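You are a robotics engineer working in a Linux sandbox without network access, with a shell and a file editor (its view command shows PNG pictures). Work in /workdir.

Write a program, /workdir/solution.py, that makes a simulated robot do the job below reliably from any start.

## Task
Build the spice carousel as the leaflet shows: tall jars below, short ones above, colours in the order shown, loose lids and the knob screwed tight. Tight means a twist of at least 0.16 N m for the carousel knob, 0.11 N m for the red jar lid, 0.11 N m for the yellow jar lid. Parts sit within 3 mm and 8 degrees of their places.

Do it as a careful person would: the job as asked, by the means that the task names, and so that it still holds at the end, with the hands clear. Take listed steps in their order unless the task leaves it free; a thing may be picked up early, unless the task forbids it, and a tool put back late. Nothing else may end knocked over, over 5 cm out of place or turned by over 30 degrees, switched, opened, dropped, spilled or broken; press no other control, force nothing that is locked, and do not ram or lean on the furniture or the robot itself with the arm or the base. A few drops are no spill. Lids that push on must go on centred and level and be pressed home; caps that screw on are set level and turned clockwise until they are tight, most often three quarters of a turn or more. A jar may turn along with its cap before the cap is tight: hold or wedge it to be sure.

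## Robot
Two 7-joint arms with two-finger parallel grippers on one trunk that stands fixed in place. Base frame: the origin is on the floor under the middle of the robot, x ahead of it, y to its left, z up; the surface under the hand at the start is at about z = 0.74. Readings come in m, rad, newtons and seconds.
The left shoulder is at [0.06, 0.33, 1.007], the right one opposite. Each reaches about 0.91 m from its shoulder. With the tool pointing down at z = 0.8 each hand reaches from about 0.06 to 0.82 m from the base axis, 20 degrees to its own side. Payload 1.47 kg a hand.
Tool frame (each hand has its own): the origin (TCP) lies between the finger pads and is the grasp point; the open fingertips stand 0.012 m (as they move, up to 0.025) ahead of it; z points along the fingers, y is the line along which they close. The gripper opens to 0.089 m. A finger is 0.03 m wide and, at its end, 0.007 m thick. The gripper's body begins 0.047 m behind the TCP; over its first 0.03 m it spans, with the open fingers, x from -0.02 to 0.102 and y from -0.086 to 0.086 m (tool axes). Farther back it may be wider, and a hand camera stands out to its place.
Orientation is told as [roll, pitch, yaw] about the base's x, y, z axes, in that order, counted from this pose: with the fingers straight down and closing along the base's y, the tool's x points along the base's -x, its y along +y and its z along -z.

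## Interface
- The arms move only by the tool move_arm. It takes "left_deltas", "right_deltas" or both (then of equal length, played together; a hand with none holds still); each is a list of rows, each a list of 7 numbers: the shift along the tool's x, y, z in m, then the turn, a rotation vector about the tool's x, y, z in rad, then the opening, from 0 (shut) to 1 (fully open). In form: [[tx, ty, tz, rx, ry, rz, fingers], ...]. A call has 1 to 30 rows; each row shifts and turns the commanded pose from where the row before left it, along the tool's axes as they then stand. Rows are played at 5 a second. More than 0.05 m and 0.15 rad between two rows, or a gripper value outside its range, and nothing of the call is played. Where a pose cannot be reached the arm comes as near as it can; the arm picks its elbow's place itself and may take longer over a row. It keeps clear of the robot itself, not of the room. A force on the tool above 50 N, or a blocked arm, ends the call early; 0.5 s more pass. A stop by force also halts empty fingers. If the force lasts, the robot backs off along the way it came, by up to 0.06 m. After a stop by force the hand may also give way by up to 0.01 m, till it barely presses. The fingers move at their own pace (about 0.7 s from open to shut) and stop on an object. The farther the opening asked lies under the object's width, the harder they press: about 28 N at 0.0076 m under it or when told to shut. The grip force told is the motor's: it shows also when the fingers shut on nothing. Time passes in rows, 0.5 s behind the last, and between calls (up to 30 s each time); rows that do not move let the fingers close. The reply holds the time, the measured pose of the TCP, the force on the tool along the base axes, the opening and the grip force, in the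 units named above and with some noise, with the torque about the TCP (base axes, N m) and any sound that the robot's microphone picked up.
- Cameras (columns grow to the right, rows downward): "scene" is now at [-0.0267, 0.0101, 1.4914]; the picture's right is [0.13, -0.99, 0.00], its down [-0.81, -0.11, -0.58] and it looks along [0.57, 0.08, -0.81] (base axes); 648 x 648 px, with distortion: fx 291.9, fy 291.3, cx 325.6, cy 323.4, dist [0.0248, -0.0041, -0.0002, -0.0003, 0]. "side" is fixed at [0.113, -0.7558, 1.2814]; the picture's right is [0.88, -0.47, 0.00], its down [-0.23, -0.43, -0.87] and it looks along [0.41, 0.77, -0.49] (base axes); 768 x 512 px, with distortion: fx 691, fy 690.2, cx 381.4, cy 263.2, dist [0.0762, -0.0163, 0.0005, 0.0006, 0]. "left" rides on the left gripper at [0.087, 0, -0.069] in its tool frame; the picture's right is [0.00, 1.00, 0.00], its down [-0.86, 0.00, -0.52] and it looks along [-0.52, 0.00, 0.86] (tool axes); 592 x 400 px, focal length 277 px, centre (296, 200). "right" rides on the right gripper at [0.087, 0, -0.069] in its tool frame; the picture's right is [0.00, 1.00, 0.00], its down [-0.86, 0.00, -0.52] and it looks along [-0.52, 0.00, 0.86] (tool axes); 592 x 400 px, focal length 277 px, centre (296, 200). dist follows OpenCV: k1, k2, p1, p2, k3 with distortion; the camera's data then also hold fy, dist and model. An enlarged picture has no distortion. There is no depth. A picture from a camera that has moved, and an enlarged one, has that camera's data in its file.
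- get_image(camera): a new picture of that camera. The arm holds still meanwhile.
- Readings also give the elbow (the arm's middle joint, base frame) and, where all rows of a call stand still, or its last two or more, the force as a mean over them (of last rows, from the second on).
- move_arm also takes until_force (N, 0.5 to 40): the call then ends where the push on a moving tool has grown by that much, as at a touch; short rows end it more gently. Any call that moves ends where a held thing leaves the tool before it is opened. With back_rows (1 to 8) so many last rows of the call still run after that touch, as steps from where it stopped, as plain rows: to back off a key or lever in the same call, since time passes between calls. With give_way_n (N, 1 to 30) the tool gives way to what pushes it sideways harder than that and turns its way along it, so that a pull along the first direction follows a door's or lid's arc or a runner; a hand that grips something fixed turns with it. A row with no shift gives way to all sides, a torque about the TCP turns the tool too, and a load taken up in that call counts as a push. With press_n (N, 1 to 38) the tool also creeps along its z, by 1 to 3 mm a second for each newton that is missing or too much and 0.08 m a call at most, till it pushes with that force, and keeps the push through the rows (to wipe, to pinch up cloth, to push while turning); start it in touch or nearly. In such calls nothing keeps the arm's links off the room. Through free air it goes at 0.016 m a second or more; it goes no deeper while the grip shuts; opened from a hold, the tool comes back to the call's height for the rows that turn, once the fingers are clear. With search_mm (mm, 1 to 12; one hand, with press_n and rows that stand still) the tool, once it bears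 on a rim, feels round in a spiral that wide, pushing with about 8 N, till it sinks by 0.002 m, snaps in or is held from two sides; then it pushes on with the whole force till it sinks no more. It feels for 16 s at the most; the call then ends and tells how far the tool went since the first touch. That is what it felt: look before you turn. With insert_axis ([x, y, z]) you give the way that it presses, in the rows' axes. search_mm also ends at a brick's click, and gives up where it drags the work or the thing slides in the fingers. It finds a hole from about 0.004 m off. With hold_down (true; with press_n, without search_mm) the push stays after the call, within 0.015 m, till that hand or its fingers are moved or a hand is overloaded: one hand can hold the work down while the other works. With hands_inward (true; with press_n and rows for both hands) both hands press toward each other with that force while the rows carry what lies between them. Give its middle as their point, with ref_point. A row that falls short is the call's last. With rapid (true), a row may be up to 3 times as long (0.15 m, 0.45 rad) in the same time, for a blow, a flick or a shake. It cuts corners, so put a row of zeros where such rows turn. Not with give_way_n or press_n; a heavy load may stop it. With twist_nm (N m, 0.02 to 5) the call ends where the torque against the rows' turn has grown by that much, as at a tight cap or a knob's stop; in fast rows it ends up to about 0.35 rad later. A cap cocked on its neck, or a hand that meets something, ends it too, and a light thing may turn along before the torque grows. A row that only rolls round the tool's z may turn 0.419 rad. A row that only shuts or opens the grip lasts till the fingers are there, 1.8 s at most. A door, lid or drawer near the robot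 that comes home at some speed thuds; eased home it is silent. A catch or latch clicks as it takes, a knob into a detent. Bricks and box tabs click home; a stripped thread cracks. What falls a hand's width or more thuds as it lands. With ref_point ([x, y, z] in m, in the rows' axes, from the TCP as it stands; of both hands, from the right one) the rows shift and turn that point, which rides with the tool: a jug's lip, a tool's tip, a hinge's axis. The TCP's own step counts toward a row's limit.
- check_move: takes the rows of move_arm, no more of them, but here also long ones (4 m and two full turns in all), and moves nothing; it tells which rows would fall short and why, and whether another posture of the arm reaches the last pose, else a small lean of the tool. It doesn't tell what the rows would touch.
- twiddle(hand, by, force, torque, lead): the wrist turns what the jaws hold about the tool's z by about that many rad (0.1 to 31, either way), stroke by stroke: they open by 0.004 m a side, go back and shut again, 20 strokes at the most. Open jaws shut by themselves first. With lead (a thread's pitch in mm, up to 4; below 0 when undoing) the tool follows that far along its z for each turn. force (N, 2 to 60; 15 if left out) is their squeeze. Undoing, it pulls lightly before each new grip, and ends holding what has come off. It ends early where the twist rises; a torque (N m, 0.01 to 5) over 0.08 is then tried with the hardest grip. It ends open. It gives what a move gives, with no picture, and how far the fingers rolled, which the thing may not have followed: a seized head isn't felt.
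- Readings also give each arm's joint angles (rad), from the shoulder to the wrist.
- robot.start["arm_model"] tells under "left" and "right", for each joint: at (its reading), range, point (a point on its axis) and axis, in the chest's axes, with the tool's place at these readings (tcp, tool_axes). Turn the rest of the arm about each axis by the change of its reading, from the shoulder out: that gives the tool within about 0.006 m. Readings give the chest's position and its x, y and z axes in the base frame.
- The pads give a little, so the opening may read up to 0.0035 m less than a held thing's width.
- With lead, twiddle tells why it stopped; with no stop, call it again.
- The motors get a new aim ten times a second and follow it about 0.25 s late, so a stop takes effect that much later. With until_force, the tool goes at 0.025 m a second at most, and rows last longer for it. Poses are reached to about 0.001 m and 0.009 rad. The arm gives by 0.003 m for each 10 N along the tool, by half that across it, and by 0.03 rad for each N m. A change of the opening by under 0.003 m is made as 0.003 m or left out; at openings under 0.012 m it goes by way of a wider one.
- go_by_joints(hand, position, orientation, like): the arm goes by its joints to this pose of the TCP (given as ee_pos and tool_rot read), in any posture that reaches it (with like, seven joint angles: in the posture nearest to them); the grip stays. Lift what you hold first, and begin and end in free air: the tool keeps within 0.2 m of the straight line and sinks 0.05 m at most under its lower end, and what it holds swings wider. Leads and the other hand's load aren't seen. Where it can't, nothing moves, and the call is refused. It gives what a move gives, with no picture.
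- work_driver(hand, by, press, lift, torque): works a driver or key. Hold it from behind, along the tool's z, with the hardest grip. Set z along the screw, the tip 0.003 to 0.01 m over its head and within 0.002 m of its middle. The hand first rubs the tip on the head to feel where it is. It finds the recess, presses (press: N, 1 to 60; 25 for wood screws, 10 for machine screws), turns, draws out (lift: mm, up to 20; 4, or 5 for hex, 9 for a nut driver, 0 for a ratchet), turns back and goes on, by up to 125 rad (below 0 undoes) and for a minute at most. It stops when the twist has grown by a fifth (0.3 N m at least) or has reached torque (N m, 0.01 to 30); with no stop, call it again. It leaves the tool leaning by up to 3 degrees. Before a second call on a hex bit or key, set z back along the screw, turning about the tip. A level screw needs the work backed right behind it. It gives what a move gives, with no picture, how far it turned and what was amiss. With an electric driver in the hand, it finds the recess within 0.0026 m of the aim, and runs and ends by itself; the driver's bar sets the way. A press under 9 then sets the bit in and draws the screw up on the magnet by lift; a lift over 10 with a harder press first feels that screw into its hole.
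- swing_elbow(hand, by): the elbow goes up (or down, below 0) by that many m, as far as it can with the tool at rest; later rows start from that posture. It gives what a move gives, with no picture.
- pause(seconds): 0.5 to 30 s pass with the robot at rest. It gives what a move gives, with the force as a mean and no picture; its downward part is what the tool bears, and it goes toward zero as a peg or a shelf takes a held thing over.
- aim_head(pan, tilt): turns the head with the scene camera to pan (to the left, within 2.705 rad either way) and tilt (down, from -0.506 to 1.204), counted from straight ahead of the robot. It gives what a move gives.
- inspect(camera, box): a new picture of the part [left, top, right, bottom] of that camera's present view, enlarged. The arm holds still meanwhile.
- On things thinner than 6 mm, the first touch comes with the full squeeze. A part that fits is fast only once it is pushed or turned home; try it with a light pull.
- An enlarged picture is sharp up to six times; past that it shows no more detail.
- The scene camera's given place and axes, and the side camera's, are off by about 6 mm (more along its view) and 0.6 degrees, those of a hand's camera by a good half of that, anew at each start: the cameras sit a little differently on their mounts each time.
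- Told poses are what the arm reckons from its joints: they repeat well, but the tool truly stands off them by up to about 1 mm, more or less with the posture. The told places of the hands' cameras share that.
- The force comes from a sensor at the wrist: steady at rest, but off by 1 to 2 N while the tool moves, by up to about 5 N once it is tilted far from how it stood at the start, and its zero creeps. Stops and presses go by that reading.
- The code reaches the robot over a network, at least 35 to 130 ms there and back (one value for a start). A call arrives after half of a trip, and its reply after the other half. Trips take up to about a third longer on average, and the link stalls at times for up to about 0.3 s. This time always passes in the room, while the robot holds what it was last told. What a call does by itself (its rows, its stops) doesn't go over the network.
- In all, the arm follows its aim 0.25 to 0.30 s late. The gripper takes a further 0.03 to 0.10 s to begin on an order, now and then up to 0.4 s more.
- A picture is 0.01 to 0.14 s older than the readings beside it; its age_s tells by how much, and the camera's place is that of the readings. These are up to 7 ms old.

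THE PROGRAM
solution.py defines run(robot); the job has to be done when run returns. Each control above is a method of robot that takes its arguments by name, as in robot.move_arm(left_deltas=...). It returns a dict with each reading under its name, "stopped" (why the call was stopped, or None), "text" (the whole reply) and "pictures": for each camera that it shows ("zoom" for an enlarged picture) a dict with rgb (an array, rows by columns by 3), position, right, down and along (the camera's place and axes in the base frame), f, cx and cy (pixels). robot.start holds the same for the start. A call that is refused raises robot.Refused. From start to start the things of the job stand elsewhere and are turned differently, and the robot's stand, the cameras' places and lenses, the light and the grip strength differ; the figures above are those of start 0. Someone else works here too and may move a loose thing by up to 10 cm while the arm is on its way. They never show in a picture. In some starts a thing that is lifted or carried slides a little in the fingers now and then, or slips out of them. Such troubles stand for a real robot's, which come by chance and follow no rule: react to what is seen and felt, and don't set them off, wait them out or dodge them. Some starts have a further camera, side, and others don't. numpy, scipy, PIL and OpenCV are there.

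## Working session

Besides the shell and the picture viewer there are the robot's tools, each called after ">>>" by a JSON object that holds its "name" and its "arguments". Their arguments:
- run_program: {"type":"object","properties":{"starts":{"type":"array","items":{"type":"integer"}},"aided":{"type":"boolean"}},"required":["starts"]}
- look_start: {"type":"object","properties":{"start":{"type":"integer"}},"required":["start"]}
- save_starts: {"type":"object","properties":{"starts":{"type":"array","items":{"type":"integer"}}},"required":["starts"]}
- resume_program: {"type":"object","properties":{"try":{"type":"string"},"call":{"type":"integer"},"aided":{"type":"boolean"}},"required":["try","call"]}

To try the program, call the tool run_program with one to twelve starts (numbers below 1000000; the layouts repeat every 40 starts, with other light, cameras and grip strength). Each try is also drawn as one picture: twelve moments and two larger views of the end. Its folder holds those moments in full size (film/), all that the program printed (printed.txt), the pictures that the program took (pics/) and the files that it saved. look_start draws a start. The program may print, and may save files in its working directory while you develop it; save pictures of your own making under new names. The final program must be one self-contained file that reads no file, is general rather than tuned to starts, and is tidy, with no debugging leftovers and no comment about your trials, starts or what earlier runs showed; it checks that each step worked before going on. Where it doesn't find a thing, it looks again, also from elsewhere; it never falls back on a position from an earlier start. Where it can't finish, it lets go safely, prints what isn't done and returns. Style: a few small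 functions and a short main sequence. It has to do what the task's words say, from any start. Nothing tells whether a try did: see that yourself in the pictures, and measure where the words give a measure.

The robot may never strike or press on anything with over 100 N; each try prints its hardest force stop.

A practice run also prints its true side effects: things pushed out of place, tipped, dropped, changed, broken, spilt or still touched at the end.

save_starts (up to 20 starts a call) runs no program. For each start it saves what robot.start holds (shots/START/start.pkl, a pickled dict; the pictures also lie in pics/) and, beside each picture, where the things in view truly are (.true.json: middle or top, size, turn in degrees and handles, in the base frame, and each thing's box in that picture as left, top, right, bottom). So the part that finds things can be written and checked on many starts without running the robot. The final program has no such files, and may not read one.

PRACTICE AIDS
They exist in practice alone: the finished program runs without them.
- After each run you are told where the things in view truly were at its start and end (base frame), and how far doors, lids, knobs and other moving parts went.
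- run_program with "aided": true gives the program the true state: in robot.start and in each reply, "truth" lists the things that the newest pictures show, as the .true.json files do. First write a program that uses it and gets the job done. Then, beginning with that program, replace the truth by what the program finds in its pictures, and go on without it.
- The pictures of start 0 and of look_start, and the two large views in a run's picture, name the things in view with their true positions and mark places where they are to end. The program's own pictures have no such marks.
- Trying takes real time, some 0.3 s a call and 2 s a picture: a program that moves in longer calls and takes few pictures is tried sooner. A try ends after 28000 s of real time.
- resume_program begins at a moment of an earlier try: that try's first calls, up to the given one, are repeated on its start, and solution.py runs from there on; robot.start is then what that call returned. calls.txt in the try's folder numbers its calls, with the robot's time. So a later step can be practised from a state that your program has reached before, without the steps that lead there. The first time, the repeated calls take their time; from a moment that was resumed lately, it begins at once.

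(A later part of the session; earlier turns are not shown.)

```bash
cd /workdir; cat dev/p1.py
```

```text
"""Builds the spice carousel. Lengths are in metres, angles in radians, places in the base frame."""
from itertools import islice, product

import cv2
import numpy as np
from scipy.spatial.transform import Rotation

UP = np.array([0.0, 0.0, 1.0])
MAT = 0.746
CELL = 0.0025
TABLE = (0.30, 1.00, -0.62, 0.74)
POCKET_CIRCLE = 0.058
COLOURS = ("red", "yellow", "green", "blue", "black", "white")      # anticlockwise from above
HUES = {"red": 0.0, "wood": 0.8, "yellow": 1.55, "green": 2.4, "blue": -2.05}


def rot(vector):
    return Rotation.from_rotvec(vector).as_matrix()


def unit(v):
    return v / np.maximum(np.linalg.norm(v, axis=-1, keepdims=True), 1e-12)


def wrap(angle, period=2 * np.pi):
    return (angle + period / 2) % period - period / 2


def level(angle):
    """The level unit vector of an azimuth."""
    return np.stack([np.cos(angle), np.sin(angle), np.zeros_like(angle)], -1)


def bearing(v):
    return np.arctan2(v[1], v[0])


def swing_from(a, b):
    """The shortest turn that takes direction a to direction b, as a rotation vector."""
    axis = np.cross(a, b)
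    return unit(axis) * np.arctan2(np.linalg.norm(axis), a @ b)


# ---------------------------------------------------------------- models of the parts and the hand

class Shape:
    """A turned part, in mm as (radius, height): its profile, the circles on it that show, and its coloured ones."""

    def __init__(self, profile, rims, paint, pockets=()):
        self.r, self.z = np.array(profile, float).T / 1000
        self.height = self.z[-1]
        rims = [(0, *c) for c in rims] + [(POCKET_CIRCLE * level(k * np.pi / 3), *c) for c in pockets for k in range(6)]
        self.rims, self.tangents = np.hstack([self.circle(c, r / 1000, z / 1000) for c, r, z in rims])
        self.paint = np.vstack([self.circle(0, r / 1000, z / 1000)[0] for r, z in paint])
        self.walls = np.array([(np.interp(z, self.z[i:i + 2], self.r[i:i + 2]), z, dr / dz)
                               for i, (dr, dz) in enumerate(zip(np.diff(self.r), np.diff(self.z))) if abs(dr) < 2 * dz
                               for z in np.arange(self.z[i] + 0.0015, self.z[i + 1] - 0.001, 0.003)])
        steps = np.r_[0, np.cumsum(np.hypot(np.diff(self.r), np.diff(self.z)))]
        along = np.unique(np.r_[steps, np.arange(0, steps[-1], 0.009)])
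        skin = [*zip(np.interp(along, steps, self.r), np.interp(along, steps, self.z)), (self.r[-1] / 2, self.height)]
        self.skin = np.vstack([self.circle(0, r, z)[0][::2] for r, z in skin] + [self.rims[::3]])

    @staticmethod
    def circle(centre, r, z):
        a = np.linspace(0, 2 * np.pi, 12 + int(r * 900), endpoint=False)
        return np.array([centre + r * level(a) + z * UP, level(a + np.pi / 2)])

    def outline(self, eye):
        """Points and tangents of the rims, and of the silhouette as seen from eye."""
        r, z, slope = self.walls.T
        cosine = (r + slope * (eye[2] - z)) / max(np.hypot(*eye[:2]), 1e-6)
        r, z, slope, cosine = (np.tile(v[abs(cosine) < 1], 2)[:, None] for v in (r, z, slope, cosine))
        out = level(bearing(eye) + np.arccos(cosine[:, 0]) * np.repeat([1, -1], len(r) // 2))
        return np.vstack([self.rims, r * out + z * UP]), np.vstack([self.tangents, unit(slope * out + UP)])


def jar_shape(height, label, lidded):
    rims = [(21, z) for z in (0.5, *label)]
    band = [(21.2, z) for z in np.linspace(label[0] + 2, label[1] - 2, 4)]
    if lidded:
        return Shape([(21, 0), (21, height - 12), (21.5, height - 12), (21.5, height + 2)],
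                     rims + [(21.5, height - 11.5), (21.5, height + 1.6)], band + [(12, height + 2.2), (21.7, height - 5)])
    return Shape([(21, 0), (21, height - 14), (18, height - 12), (18, height)],
                 rims + [(18, height - 12), (18, height), (15.8, height)], band)


SHAPES = {
    "foot": Shape([(75, 0), (75, 12), (20, 18), (4, 18), (4, 169), (3.1, 171)], [(75, 0), (75, 12), (3.5, 171)], [(50, 16)]),
    "tray": Shape([(85, 0), (85, 5), (12.5, 5), (12.5, 30)], [(85, 0), (85, 5), (12.5, 30), (4.2, 30)], [(25, 5.2)],
                  pockets=[(22.3, 14), (25.5, 14)]),
    "ring": Shape([(20, 0), (20, 8)], [(20, 8), (20, 0), (4.2, 7.5)], [(10, 8.2), (15, 8.2)]),
    "sleeve": Shape([(11.2, 0), (11.2, 70)], [(11.2, 70), (11.2, 0), (4.3, 69), (4.3, 1)], [(11.4, 35), (8, 70.2)]),
    "knob": Shape([(12, 0), (12, 15), (8.5, 36), (16.5, 41), (16.5, 54), (11, 60)],
                  [(12, 0), (16.5, 41), (16.5, 54), (11, 60)], [(12.2, 8), (16.7, 47), (6, 60.2)]),
    "lid": Shape([(21.5, 0), (21.5, 14)], [(21.5, 0), (21.5, 13.6)], [(8, 14.2), (15, 14.2), (21.7, 7)]),
    "tall": jar_shape(82, (16.5, 52.5), True), "open tall": jar_shape(82, (16.5, 52.5), False),
    "short": jar_shape(52, (11, 34), True), "open short": jar_shape(52, (11, 34), False),
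}


class Thing:
    """A part with its pose: p is the middle of its underside, the third column of R its axis."""

    def __init__(self, kind, colour=None, p=None, R=np.eye(3)):
        self.kind, self.colour, self.p, self.R = kind, colour, p, R
        self.riders = []

    def __str__(self):
        return f"{self.colour} {self.kind}" + " jar" * self.is_jar

    @property
    def is_jar(self):
        return self.kind.endswith(("tall", "short"))

    @property
    def shape(self):
        return SHAPES[self.kind]

    def at(self, height):
        return self.p + height * self.R[:, 2]

    @property
    def middle(self):
        return self.at(self.shape.height / 2)

    @property
    def skin(self):
        return self.p + self.shape.skin @ self.R.T

    @property
    def tilt(self):
        return np.arccos(np.clip(self.R[2, 2], -1, 1))

    def moved(self, p, R=np.eye(3)):
        return Thing(self.kind, self.colour, np.array(p, float), R)

    def place(self, p, R):
        """Gives the part a new pose; what rides on it goes along."""
        for rider in self.riders:
            rider.place(p + R @ self.R.T @ (rider.p - self.p), R @ self.R.T @ rider.R)
        self.p, self.R = p, R

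    def holds(self, points, margin=0.0):
        """Which points lie in the part, grown by margin."""
        q, s = (points - self.p) @ self.R, self.shape
        return np.hypot(q[..., 0], q[..., 1]) < np.interp(q[..., 2], s.z, s.r, -1, -1) + margin

    def in_sight(self, points, eye, others=()):
        """Which of these points on the part are not hidden from eye by the part itself or by others."""
        rays = points[:, None] + unit(eye - points)[:, None] * np.r_[0.001, 0.003:0.15:0.005][:, None]
        hidden = self.holds(rays, -0.0003).any(1)
        for other in others:
            gap = np.linalg.norm(rays[:, ::4] - other.middle, axis=2).min(initial=1)
            if other is not self and gap < other.shape.r.max() + other.shape.height / 2 + 0.01:
                hidden |= other.holds(rays[:, 1:], 0.0015).any(1)
        return ~hidden

    def outline(self, eye, others=()):
        points, tangents = self.shape.outline((eye - self.p) @ self.R)
        points, tangents = self.p + points @ self.R.T, tangents @ self.R.T
        seen = self.in_sight(points, eye, others)
        pieces = [(points[seen], tangents[seen])] + [jar.outline(eye, others) for jar in self.riders]
        return tuple(np.vstack(piece) for piece in zip(*pieces))


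def tip_reach(gap):
    """How far the fingertips stand ahead of the TCP at this opening."""
    return np.sqrt(0.0547 ** 2 - (gap / 2 - 0.0094) ** 2) - 0.030


def hand_boxes(gap):
    """The +y half of the hand as boxes (x0, x1, y0, y1, z0, z1) in the tool frame, fingers first."""
    h, t = gap / 2, tip_reach(gap)
    return np.array([
        [-0.015, 0.015, h, h + 0.007, t - 0.038, t], [-0.009, 0.009, h, h + 0.013, t - 0.038, t - 0.008],
        [-0.014, 0.014, h - 0.002, h + 0.019, -0.047, t - 0.038], [-0.007, 0.007, h, h + 0.033, -0.047, -0.028],
        [-0.007, 0.007, 0, 0.055 + 0.35 * gap, -0.07, -0.038], [-0.025, 0.029, 0, 0.051, -0.085, -0.047],
        [-0.037, 0.037, 0, 0.052, -0.22, -0.085], [-0.056, 0, 0, 0.017, -0.119, -0.082],
        [0.075, 0.112, 0, 0.013, -0.096, -0.062], [0.035, 0.08, 0, 0.007, -0.125, -0.082],
        [-0.06, 0.06, 0, 0.06, -0.3, -0.2]])


def box_corners(boxes):
    """The corners of the boxes and of their mirror images."""
    corners = np.stack([boxes[:, [i, j, k]] for i in (0, 1) for j in (2, 3) for k in (4, 5)], 1)
    return np.vstack([corners, corners * [1, -1, 1]])


# ---------------------------------------------------------------- seeing

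CAMERA_AT = np.array([0.0867, 0.0, -0.0688])
CAMERA_AXES = rot([0, -0.5435, 0]) @ rot([0, 0, np.pi / 2])


class Camera:
    """What is learnt about a hand camera: the error of its mount and the colour in which it shows the mat."""

    def __init__(self):
        self.mount = np.zeros(6)
        self.mat = np.ones(3)


class View:
    """One picture of a hand camera."""

    def __init__(self, picture, camera, tool_p, tool_R, gap):
        self.camera, self.tool_p, self.tool_R, self.gap = camera, tool_p, tool_R, gap
        self.f, self.centre = picture["f"], np.array([picture["cx"], picture["cy"]]) - 0.5
        self.image = cv2.GaussianBlur(np.float32(picture["rgb"]), (0, 0), 0.7) + 5
        self.update()

    def update(self):
        """Places the camera by what is known of its mount, and masks the fingers."""
        self.p = self.tool_p + self.tool_R @ (CAMERA_AT + CAMERA_AXES @ self.camera.mount[:3])
        self.R = self.tool_R @ CAMERA_AXES @ rot(self.camera.mount[3:])
        self.clear = np.pad(np.ones(np.array(self.image.shape[:2]) - 6, np.float32), 3)
        for corners in box_corners(hand_boxes(self.gap)[:6] + [-0.001, 0.001] * 3):
            pixels = self.project(self.tool_p + corners @ self.tool_R.T)
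            cv2.fillConvexPoly(self.clear, cv2.convexHull(np.int32(pixels)), 0)

    def project(self, points):
        q = (points - self.p) @ self.R
        return self.centre + self.f * q[..., :2] / np.maximum(q[..., 2:], 0.005)

    def sample(self, image, pixels):
        return cv2.remap(image, np.float32(pixels), None, cv2.INTER_LINEAR)

    def shows(self, points):
        return self.sample(self.clear, self.project(points)[None])[0] > 0.99 if len(points) else np.zeros(0, bool)

    def flat(self, image, corner, size, z):
        """The image as laid on the level plane z: a grid of size (nx, ny) that starts at corner."""
        K = np.array([[self.f, 0, self.centre[0]], [0, self.f, self.centre[1]], [0, 0, 1]])
        H = K @ self.R.T @ np.column_stack([[0, CELL, 0], [CELL, 0, 0], np.r_[corner, z] - self.p])
        return cv2.warpPerspective(image, H, size[::-1], flags=cv2.INTER_LINEAR | cv2.WARP_INVERSE_MAP)

    def edges(self, thing, others, span):
        """Looks up to span across the thing's outline for edges: points, normals, edge pixels, weights."""
        points, tangents = thing.outline(self.p, others)
        shown = self.shows(points)
        if shown.sum() < 8:
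            return None
        points, u = points[shown], self.project(points[shown])
        normals = unit(self.project(points + 1e-4 * tangents[shown]) - u)[:, ::-1] * [1, -1]
        span = max(span * self.f / np.linalg.norm(thing.middle - self.p), 1.5)
        offsets = np.arange(-np.ceil(span) - 1, np.ceil(span) + 1.1, 0.5)
        lines = u[:, None] + offsets[:, None] * normals[:, None]
        along = normals[:, None, ::-1] * [1, -1]
        colours = sum(self.sample(self.image, lines + k * along) for k in (-1, 0, 1)) / 3
        slope = np.linalg.norm(colours[:, 2:] - colours[:, :-2], axis=2)
        a, b, c, offsets = slope[:, :-2], slope[:, 1:-1], slope[:, 2:], offsets[2:-2]
        peaks = np.where((b >= a) & (b > c) & (self.sample(self.clear, lines[:, 2:-2]) > 0.99), b, 0)
        best = np.arange(len(u)), np.argmax(np.sqrt(peaks) * np.exp(-0.7 * (offsets / span) ** 2), 1)
        shift = offsets[best[1]] + 0.25 * (a - c)[best] / np.minimum((a - 2 * b + c)[best], -1e-6)
        contrast = peaks[best] / (colours[:, 2:-2][best].mean(1) + 15)
        return points, normals, u + np.clip(shift, -span, span)[:, None] * normals, np.minimum(contrast / 0.12, 1) ** 2


STANDING = np.array([0.02, 0.02, 1e-5, 1e-5, 1e-5, 1e-5])          # how freely a fit may shift and turn a part
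FREE = np.array([0.01, 0.01, 0.01, 0.2, 0.2, 1e-5])
MOUNT = np.array([0.004, 0.004, 0.004, 0.01, 0.01, 0.01])


def fit(things, views, freedom, others=(), spans=(0.005, 0.003, 0.0015, 0.001), cameras=()):
    """Moves the things, and the mounts of the cameras given, till their outlines lie on the views' edges.

    Returns for each thing the share of its visible outline that is borne out."""
    sigma = np.concatenate([freedom + (t.kind == "tray") * np.r_[0, 0, 0, 0, 0, 0.3] for t in things]
                           + [MOUNT] * len(cameras))
    total = np.concatenate([np.zeros(6 * len(things))] + [c.mount for c in cameras])
    for span in spans:
        found = [(i, v, (e[0] - t.p) @ t.R, *e[1:]) for i, t in enumerate(things) for v in views
                 if (e := v.edges(t, others, span))]
        for _ in range(3):
            A, b = np.diag(sigma ** -2.0), -total / sigma ** 2
            hits, counts = np.zeros(len(things)), np.full(len(things), 10.0)
            for i, view, local, normals, pixels, weights in found:
                t, R = things[i], view.R
                q = (t.p + local @ t.R.T - view.p) @ R
                error = ((view.centre + view.f * q[:, :2] / q[:, 2:] - pixels) * normals).sum(1)
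                g = view.f / q[:, 2:] * np.c_[normals, -(normals * q[:, :2]).sum(1) / q[:, 2]]
                J, index = np.c_[g @ R.T, np.cross(local, g @ R.T @ t.R)], np.arange(6) + 6 * i
                if view.camera in cameras:
                    J = np.c_[J, -g, np.cross(g, q)]
                    index = np.r_[index, np.arange(6) + 6 * (len(things) + cameras.index(view.camera))]
                pixel = q[:, 2] / view.f
                w = weights / (1 + (error / np.maximum(span / 3 / pixel, 0.4)) ** 2)
                A[np.ix_(index, index)] += J.T @ (J * w[:, None])
                b[index] -= J.T @ (w * error)
                hits[i] += np.sqrt(weights) @ (abs(error) < np.maximum(0.0007 / pixel, 0.8))
                counts[i] += len(error)
            step = np.linalg.solve(A, b)
            total += step
            for t, d in zip(things, step.reshape(-1, 6)):
                t.place(t.p + d[:3], t.R @ rot(d[3:]))
            for camera, mount in zip(cameras, total.reshape(-1, 6)[len(things):]):
                camera.mount = mount.copy()
            for view in views if cameras else ():
                view.update()
    return hits / counts


def tint_of(thing, views, others=()):
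    """The thing's coloured faces against the mat, in logarithms: red over green, green over blue, brightness."""
    paint, samples = thing.shape.paint, [np.zeros((1, 3))]
    normals = np.where(paint[:, 2:] > thing.shape.height, UP, unit(paint * [1, 1, 0])) @ thing.R.T
    points = thing.p + paint @ thing.R.T
    for view in views:
        seen = points[view.shows(points) & ((unit(view.p - points) * normals).sum(1) > 0.4)]
        seen = seen[thing.in_sight(seen, view.p, others)]
        if len(seen):
            samples.append(np.log(view.sample(view.image, view.project(seen)[None])[0] / view.camera.mat))
    return np.median(np.vstack(samples) @ [[1, 0, 1 / 3], [-1, 1, 1 / 3], [0, -1, 1 / 3]], 0)


def colour_of(thing, views, others=()):
    x, y, brightness = tint_of(thing, views, others)
    if np.hypot(x, y) < 0.2:
        return "white" if brightness > -0.3 else "black"
    return min(HUES, key=lambda name: abs(wrap(HUES[name] - np.arctan2(y, x))))


class EdgeStack:
    """The edges on which the views agree, in level slices over a part of the table."""

    STEP = 0.004

    def __init__(self, views):
        self.views, self.corner, self.slices = views, np.array(TABLE[::2]), {}
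        self.size = tuple(int(n) for n in (np.array(TABLE[1::2]) - self.corner) / CELL)

    def slice(self, k):
        """Strength and doubled direction of the edges at height k * STEP, as complex numbers."""
        if k not in self.slices:
            total, seen = np.zeros((*self.size, 2), np.float32), np.zeros(self.size, np.float32)
            for view in self.views:
                image, clear = (view.flat(i, self.corner, self.size, k * self.STEP) for i in (view.image, view.clear))
                gx, gy = (cv2.Sobel(cv2.log(image + 15), -1, *d, scale=0.125) for d in ((0, 1), (1, 0)))
                xx, yy, xy = (cv2.transform(v, np.ones((1, 3))) for v in (gx * gx, gy * gy, gx * gy))
                clear = cv2.erode(clear, None)
                total += np.dstack([xx - yy, 2 * xy]) * (clear / (xx + yy + 0.05 ** 2))[..., None]
                seen += clear
            total = cv2.GaussianBlur(total / (seen[..., None] + 0.5), (0, 0), 0.6)
            self.slices[k] = np.pad(total, ((48, 48), (48, 48), (0, 0)))
        return self.slices[k]

    def match(self, thing):
        """How well the thing, as it is turned and as high as it is, fits with its middle over each cell."""
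        points, tangents = thing.outline(thing.middle + 0.4 * UP)
        cells = np.rint((points - thing.middle)[:, :2] / CELL).astype(int) + 48
        sides = 2 * (abs(tangents @ thing.R[:, 2]) > 0.7) + ((points - thing.middle) @ thing.R[:, 1] > 0)
        total = np.zeros((4, *self.size, 2), np.float32)
        for (i, j), z, (x, y, _), side in zip(cells, points[:, 2], tangents, sides):
            part = self.slice(round(z / self.STEP))[i:i + self.size[0], j:j + self.size[1]]
            total[side] += cv2.multiply(part, (y * y - x * x, -2 * x * y, 0, 0))
        return np.mean([np.sqrt(np.maximum(total[k, ..., 0] + total[k, ..., 1], 0) / np.sum(sides == k)) for k in set(sides)], 0) ** 2

    def guesses(self, poses, count):
        """The best places for a thing that may be posed in any of these ways, best first."""
        scores = np.array([self.match(t) for t in poses])
        best = scores.max(0)
        cells = np.argwhere(best >= cv2.dilate(best, np.ones((7, 7))))
        for i, j in cells[np.argsort(-best[tuple(cells.T)])[:count]]:
            t = poses[scores[:, i, j].argmax()]
            t = t.moved(t.p + np.r_[self.corner + CELL * np.array([i, j]) - t.middle[:2], 0], t.R)
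            t.score = best[i, j]  #D
            yield t


def resting(thing, tilt, yaw, ground=MAT):
    """The thing, tilted towards yaw, with its lowest point on the ground."""
    R = rot(yaw * UP) @ rot([0, tilt, 0])
    return thing.moved((ground - (thing.shape.skin @ R[2]).min()) * UP, R)


def postures(kind, toppled):
    if toppled:
        return [resting(Thing(kind), tilt, yaw, MAT - 0.002) for yaw in np.arange(24) * np.pi / 12
                for tilt in ((1.47,) if kind == "knob" else (1.57, 1.0, 0.3))]
    return [resting(Thing(kind), 0, yaw) for yaw in np.arange(8 if kind == "tray" else 1) * np.pi / 24]


def overlap(a, b):
    return any(t.holds(o.middle + 0.8 * (o.skin - o.middle)).any() for t, o in ((a, b), (b, a)))


def settle(thing, views, others, spans=(0.007, 0.004, 0.002, 0.001)):
    """Fits a loose thing, standing on the mat unless it plainly doesn't. Returns how well it is borne out."""
    free = thing.moved(thing.p, thing.R)
    share = fit([free], views, FREE, others, spans)[0]
    if free.tilt < 0.3:
        thing.p, thing.R = np.r_[free.at(free.shape.height)[:2], MAT], rot(bearing(free.R[:, 0]) * UP)
        standing = fit([thing], views, STANDING, others, spans[-3:])[0]
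        if standing > share - 0.06 or free.tilt < 0.05 and abs(free.p[2] - MAT) < 0.004:
            return standing
    thing.p, thing.R = free.p, free.R
    return share


def variants(guess):
    """Other poses whose outline could be mistaken for this one's."""
    if guess.tilt < 0.5:
        top = guess.at(guess.shape.height)
        for other in (resting(guess, 0.22, k * np.pi / 3, MAT - 0.006) for k in range(6) if guess.is_jar):
            yield other.moved(other.p + (top - other.at(other.shape.height)) * [1, 1, 0], other.R)
        return
    yaw = bearing(guess.R[:, 2])
    for turn, tilt, shift in product((0, np.pi), {guess.tilt, 1.0}, (-0.008, 0.008)):
        other = resting(guess, tilt, yaw + turn, MAT - 0.004)
        yield other.moved(other.p + (guess.middle - other.middle) * [1, 1, 0] + shift * level(yaw), other.R)


def locate(guess, views, others, good):
    """The best fit near a guess, with its share. A share under good has similar poses tried too."""
    first = guess.moved(guess.p, guess.R)
    fits = [(settle(first, views, others), first)]
    if fits[0][0] < good or first.tilt > 0.05:
        fits += [(settle(v, views, others), v) for v in variants(guess if guess.tilt > 0.5 else first)]
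    return max(fits, key=lambda f: f[0] + 0.04 * (f[1].tilt < 0.01))


def search(wanted, views, known, typical, leaflet=None):
    """Gives the wanted things their places, standing or toppled. Returns those that weren't found."""
    stack, wanted, known = EdgeStack(views), list(wanted), list(known)

    def taken(guess):
        behind = leaflet is not None and guess.middle[0] > leaflet[0, 0] and guess.middle[1] < leaflet[:, 1].max()
        return behind or any(overlap(guess, t) for t in known)

    for kinds, ways in ((set(SHAPES) - {"knob"}, [False]), (SHAPES, [False, True])):
        found = []
        for kind, toppled in product({t.kind for t in wanted} & set(kinds), ways):
            colours = [t.colour for t in wanted if t.kind == kind]
            guesses = (g for g in stack.guesses(postures(kind, toppled), 300)
                       if not taken(g) and colour_of(g, views, known) in colours)
            for guess in islice(guesses, len(colours) + 1 + 4 * toppled):
                found.append(locate(guess, views, known, 0.9 * typical))
        for share, guess in sorted(found, key=lambda f: -f[0]):
            colour = colour_of(guess, views, known)
            match = [t for t in wanted if (t.kind, t.colour) == (guess.kind, colour)]
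            if match and share > typical * (0.72 if len(ways) == 1 else 0.62) and not taken(guess):
                match[0].p, match[0].R = guess.p, guess.R
                match[0].share = share  #D
                wanted.remove(match[0])
                known.append(match[0])
    return wanted


def calibrate(views, cameras):
    """Learns the cameras' mounts and the mat's colour from the plainest things in view."""
    for spans in ((0.012, 0.008, 0.005, 0.003), (0.006, 0.004, 0.002, 0.001)):
        stack = EdgeStack(views)
        things = [t for kind, count in (("foot", 1), ("tray", 2), ("tall", 3), ("short", 4), ("ring", 1))
                  for t in stack.guesses(postures(kind, False), count)]
        shares = fit(things, views, STANDING, things, spans, cameras)
    grid = np.mgrid[-0.2:0.1:0.01, -0.3:0.35:0.01, 0:1].reshape(3, -1).T + things[0].p
    for camera in cameras:
        camera.mat = np.median(np.vstack([v.sample(v.image, v.project(grid)[None])[0][v.shows(grid)]
                                          for v in views if v.camera is camera]), 0)
    return np.median(shares)
def leaflet_points(views, foot):
    """The face of the leaflet, whose lower edge is the strongest straight one behind the foot and to its right."""
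    stack = EdgeStack(views)
    i, j = ((foot.p[:2] + [0.1, -0.36] - stack.corner) / CELL).astype(int) + 48
    edge = stack.slice(round(MAT / stack.STEP))[i:i + 24, j:j + 130, 0].mean(1)
    y, z = np.mgrid[-0.48:0.04:0.015, 0:0.28:0.015].reshape(2, -1)
    return foot.p + np.c_[0.095 + CELL * np.argmax(edge > 0.6 * edge.max()) + 0.2 * z, y, z]
```

```bash
cd /workdir; cat dev/p2.py
```

```text
# ---------------------------------------------------------------- the arms

OPEN = 0.0888
TOOL_AT_ZERO = np.diag([-1.0, 1.0, -1.0])


class Trouble(Exception):
    """A step didn't go as planned."""


def attitude(heading, tilt):
    """The camera stands towards heading; the fingers lean that way by tilt (camera up), or away (camera low)."""
    return rot(heading * UP) @ rot([0, -tilt, 0]) @ np.diag([1.0, -1.0, -1.0])


def heading_of(R):
    return bearing(-R[:, 1]) - np.pi / 2


def shifted(pose, by):
    return pose[0] + by, pose[1]


def swung(pose, centre, angle):
    """The pose turned about the vertical through centre."""
    return centre + rot(angle * UP) @ (pose[0] - centre), rot(angle * UP) @ pose[1]


def arc(pose, centre, angle, rise=0.0, step=0.08):
    return [shifted(swung(pose, centre, angle * t), rise * t * UP)
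            for t in np.linspace(0, 1, int(abs(angle) / step) + 2)[1:]]


def line(start, end, turn=None):
    """Poses from start to end, one to a row. The heading changes by turn, or else the short way round."""
    (p0, R0), (p1, R1) = start, end
    turn = wrap(heading_of(R1) - heading_of(R0)) if turn is None else turn
    rest = Rotation.from_matrix(R0.T @ rot(-turn * UP) @ R1).as_rotvec()
    count = int(max(np.linalg.norm(p1 - p0) / 0.035, (abs(turn) + np.linalg.norm(rest)) / 0.14)) + 1
    return [(p0 + t * (p1 - p0), rot(t * turn * UP) @ R0 @ rot(t * rest)) for t in np.linspace(0, 1, count + 1)[1:]]


class Arm:
    """One arm with its gripper and camera. Poses are pairs (TCP, tool axes)."""

    def __init__(self, robot, readings, name):
        self.robot, self.readings, self.name = robot, readings, name
        self.side = 1 if name == "left" else -1
        self.shoulder = np.array([0.06, 0.33 * self.side, 1.007])
        self.rest = np.array([0.36, 0.54 * self.side, 1.07]), attitude(0.3 * self.side, 0.4)
        self.camera, self.opening, self.load, self.hold = Camera(), OPEN, None, None

    def __getitem__(self, reading):
        return np.array(self.readings[f"{self.name}_{reading}"])

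    @property
    def pose(self):
        return self["ee_pos"], Rotation.from_euler("xyz", self["tool_rot"]).as_matrix() @ TOOL_AT_ZERO

    @property
    def gap(self):
        return float(self["opening"])

    def roll(self, pose):
        """The heading of a pose against the direction from the shoulder: about the angle of the last joint."""
        return wrap(heading_of(pose[1]) - bearing(pose[0] - self.shoulder))

    def wrist(self, pose):
        """The middle of the wrist, which stands off the tool's axis towards the shoulder."""
        on_axis = pose[0] - 0.2467 * pose[1][:, 2]
        return on_axis + 0.076 * unit(np.cross(pose[1][:, 2], np.cross(self.shoulder - on_axis, pose[1][:, 2])))

    def slack(self, pose):
        """How much farther the arm could stretch at this pose."""
        return 0.649 - np.linalg.norm(self.wrist(pose) - self.shoulder)

    def flight(self, start, end):
        """As line, but turning the way that keeps the last joint within its range."""
        roll = self.roll(start)
        if np.allclose(start[0], self.pose[0], atol=0.15) and abs(roll) > 2.4:
            joint = self["joint angles"][6] * self.side
            roll = joint + wrap(roll - joint)
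        return line(start, end, self.roll(end) - roll + bearing(end[0] - self.shoulder) - bearing(start[0] - self.shoulder))

    def rows(self, poses):
        return [[*map(float, R.T @ (q - p)), *map(float, Rotation.from_matrix(R.T @ Q).as_rotvec()), self.opening / OPEN]
                for (p, R), (q, Q) in zip([self.pose, *poses], poses)]

    def reaches(self, poses):
        """Asks the robot whether it can follow these poses."""
        poses = poses[::-(len(poses) // 30 + 1)][::-1]
        try:
            text = self.robot.check_move(**{f"{self.name}_deltas": self.rows(poses)})["text"]
        except self.robot.Refused:
            return False
        if "every row is in reach" not in text: log("   check:", text[:230])  #D
        return "every row is in reach" in text

    def play(self, poses, expect_stop=False, **options):
        """Follows the poses and comes to rest. Tells whether the move was stopped."""
        rows = self.rows(poses) + [[0.0] * 6 + [self.opening / OPEN]] * 2
        for i in range(0, len(rows), 30):
            reply = self.robot.move_arm(**{f"{self.name}_deltas": rows[i:i + 30]}, **options)
            self.readings.update(reply)
            note(self, reply)  #D
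            if reply["stopped"] and not expect_stop:
                raise Trouble(f"the {self.name} arm was stopped: {reply['stopped']}")
            if reply["stopped"]:
                return True
        return False

    def go(self, pose, **options):
        return self.play(line(self.pose, pose), **options)

    def settle_at(self, pose):
        """Goes to a pose near by, and again while it stands off it."""
        for _ in range(3):
            self.go(pose)
            off = np.linalg.norm(self.pose[0] - pose[0])
            if off < 0.0004:
                return
        if off > 0.003:
            raise Trouble(f"the {self.name} arm falls short")

    def touch(self, pose, force=6):
        """Goes slowly towards a pose. Tells whether it met something."""
        return self.go(pose, expect_stop=True, until_force=force)

    def fingers(self, opening):
        self.opening = min(opening, OPEN)
        self.play([self.pose])

    def grip(self, width):
        self.fingers(0.0)
        if not -0.005 < self.gap - width < 0.0025:
            raise Trouble(f"the {self.name} hand closed to {self.gap:.4f} m, not on something {width:.4f} m wide")

    def look(self):
        picture = self.robot.get_image(camera=self.name)["pictures"][self.name]
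        view = View(picture, self.camera, *self.pose, self.gap)
        keep(view, picture)  #D
        return view


# ---------------------------------------------------------------- planning

class Hold:
    """A way to have a thing in the hand: its pose (p, R) in the tool frame, and its width between the pads."""

    def __init__(self, p, R, width):
        self.p, self.R, self.width = p, R, width

    def tool(self, thing, spin):
        """The tool's pose for a thing that stands so, the hand being turned round the thing's axis by spin."""
        R = thing.R @ rot(spin * UP) @ self.R.T
        return thing.p - R @ self.p, R

    def carried(self, thing, pose):
        return thing.moved(pose[0] + pose[1] @ self.p, pose[1] @ self.R)


def pinch(height, tilt, width, depth, x=0.0):
    """The pads meet the thing's axis at that height, depth behind the fingertips and x off their middle."""
    R = attitude(0, tilt).T
    return Hold(np.array([x, 0, tip_reach(width) - depth]) - height * R[:, 2], R, width)


def jar_holds(height):
    return ([pinch(height - 0.016, tilt, 0.042, 0.008, 0.007) for tilt in (0.35, 0.55, 0.15, 0.75)]
            + [pinch(height - 0.016, tilt, 0.042, 0.008) for tilt in (-0.75, -1.0, 1.0)]
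            + [pinch(0.55 * height, tilt, 0.042, 0.007) for tilt in (0.8, -0.8, 1.57, -1.57)])


HOLDS = {
    "ring": [pinch(0.0047, 0.66, 0.040, 0.003, -0.012), pinch(0.004, 0.0, 0.040, 0.0025)],
    "tray": [pinch(0.019, tilt, 0.025, 0.003, -0.012) for tilt in (0.66, 0.8)],
    "sleeve": [pinch(0.060, tilt, 0.0224, 0.003, -0.012) for tilt in (0.66, 0.8)]
    + [pinch(0.06, 0.0, 0.0224, 0.008), pinch(0.055, 0.8, 0.0224, 0.0), pinch(0.035, 1.57, 0.0224, 0.006)],
    "lid": [pinch(0.007, tilt, 0.043, 0.002, x) for tilt, x in ((0.0, 0.002), (0.15, 0.002), (0.3, -0.002), (0.66, -0.008))],
    "knob": [pinch(0.0475, tilt, 0.033, 0.007) for tilt in (0.78, 0.55, 0.3, 1.47, -1.47)]
    + [Hold(np.array([0, -0.03, tip_reach(0.06) - 0.006]), rot([-np.pi / 2, 0, 0]) @ rot(np.pi / 2 * UP), 0.060)],
    "tall": jar_holds(0.082), "open tall": jar_holds(0.082), "short": jar_holds(0.052), "open short": jar_holds(0.052),
}
SPINS = np.arange(24) * np.pi / 12
ROOM_NEEDED = np.array([1.5, 1.5, 3, 3, 4, 5, 8, 6, 6, 6, 10]) / 1000     # by each box of the hand


def room(pose, gap, points):
    """How far each point is from the hand, in multiples of the room that is needed there (3 at most)."""
    q, boxes = (points - pose[0]) @ pose[1], hand_boxes(gap)
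    q[:, 1] = abs(q[:, 1])
    near = (abs(q[:, 0] - 0.02) < 0.115) & (q[:, 1] < 0.1) & (q[:, 2] < 0.035)
    d = np.maximum(boxes[:, None, 0::2] - q[near], q[near] - boxes[:, None, 1::2])
    result = np.full(len(points), 3.0)
    result[near] = np.minimum((np.linalg.norm(np.maximum(d, 0), axis=2) / ROOM_NEEDED[:, None]).min(0), 3)
    return result


def hand_skin(pose, gap):
    """Points along the edges of the hand's boxes."""
    corners = box_corners(hand_boxes(gap))
    edges = [corners[:, i] * t + corners[:, i | bit] * (1 - t)
             for bit in (1, 2, 4) for i in range(8) if not i & bit for t in np.linspace(0, 1, 7)]
    return pose[0] + np.vstack(edges) @ pose[1].T


class Obstacles:
    """Points on all that a hand may run into, each with its owner if that could be moved away."""

    def __init__(self, fixed, loose):
        self.loose = list(loose)
        pieces = [fixed] + [t.skin for t in self.loose]
        self.points, self.owners = np.vstack(pieces), np.repeat(np.arange(len(pieces)) - 1, [len(p) for p in pieces])

    def judge(self, arm, poses, gap, ground=MAT):
        """The cost of taking these poses (infinite where they can't be taken) and the things in the way."""
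        slack = min(arm.slack(pose) for pose in poses)
        if slack < 0.006:
            return np.inf, []
        rooms, corners = np.full(len(self.points), 3.0), box_corners(hand_boxes(gap))
        for pose in poses:
            wrist = arm.wrist(pose)
            heights = (pose[0][2] + corners @ pose[1][2]).min(1).reshape(2, -1) - ground
            if heights[:, :2].min() < 0 or heights[:, 2:].min() < 0.007 or wrist[2] < ground + 0.08:
                return np.inf, []
            off_wrist = (np.linalg.norm(self.points - wrist, axis=1) - 0.055) / 0.01
            rooms = np.minimum(rooms, np.minimum(room(pose, gap, self.points), off_wrist))
        blockers = set(self.owners[rooms < 1])
        if -1 in blockers:
            return np.inf, []
        least = rooms[~np.isin(self.owners, list(blockers))].min()
        roll = max(abs(arm.roll(pose)) for pose in poses)
        cost = 0.3 * (3 - least) + 20 * max(0.04 - slack, 0) + 0.4 * (roll / np.pi) ** 2 + 1.5 * len(blockers)
        return cost, [self.loose[i] for i in sorted(blockers)]

    def passable(self, poses, gap, arm):
        """Whether the hand and what it carries pass all with room to spare."""
        for pose in poses:
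            if room(pose, gap, self.points).min() < 3:
                return False
            if arm.load:
                skin = arm.hold.carried(arm.load, pose).skin
                centre = (skin.min(0) + skin.max(0))[:2] / 2
                under = np.linalg.norm(self.points[:, :2] - centre, axis=1) < np.linalg.norm(skin[:, :2] - centre, axis=1).max() + 0.015
                if skin[:, 2].min() < self.points[under, 2].max(initial=MAT) + 0.012:
                    return False
        return True


class Seat:
    """Where a thing is to go: offset from a base part, in that part's axes. From entry above, it is led in."""

    def __init__(self, base, offset=(0, 0, 0), entry=0.015, holds=slice(None)):
        self.base, self.offset, self.entry, self.holds = base, np.array(offset, float), entry, holds

    def ghost(self, thing):
        return thing.moved(self.base.p + self.base.R @ self.offset, self.base.R)


Stance = namedtuple("Stance", "cost spin pose blockers")
Way = namedtuple("Way", "cost arm hold take put")


def stances(arm, hold, thing, gap, obstacles, spins=SPINS, rise=0.05):
    """The best ways for the hand to stand round a thing."""
    found, ground = [], min(MAT, thing.skin[:, 2].min()) - 0.0002
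    for spin in spins:
        pose = hold.tool(thing, spin)
        if pose[1][2, 2] < -0.4 and abs(pose[1][2, 1]) < 0.3 and arm.slack(shifted(pose, rise * UP)) > 0.004:
            cost, blockers = obstacles.judge(arm, [pose], gap, ground)
            found += [Stance(cost + 2 * abs(pose[1][2, 1]), spin, pose, blockers)] * int(cost < np.inf)
    return sorted(found, key=lambda s: s.cost)[:3]
```

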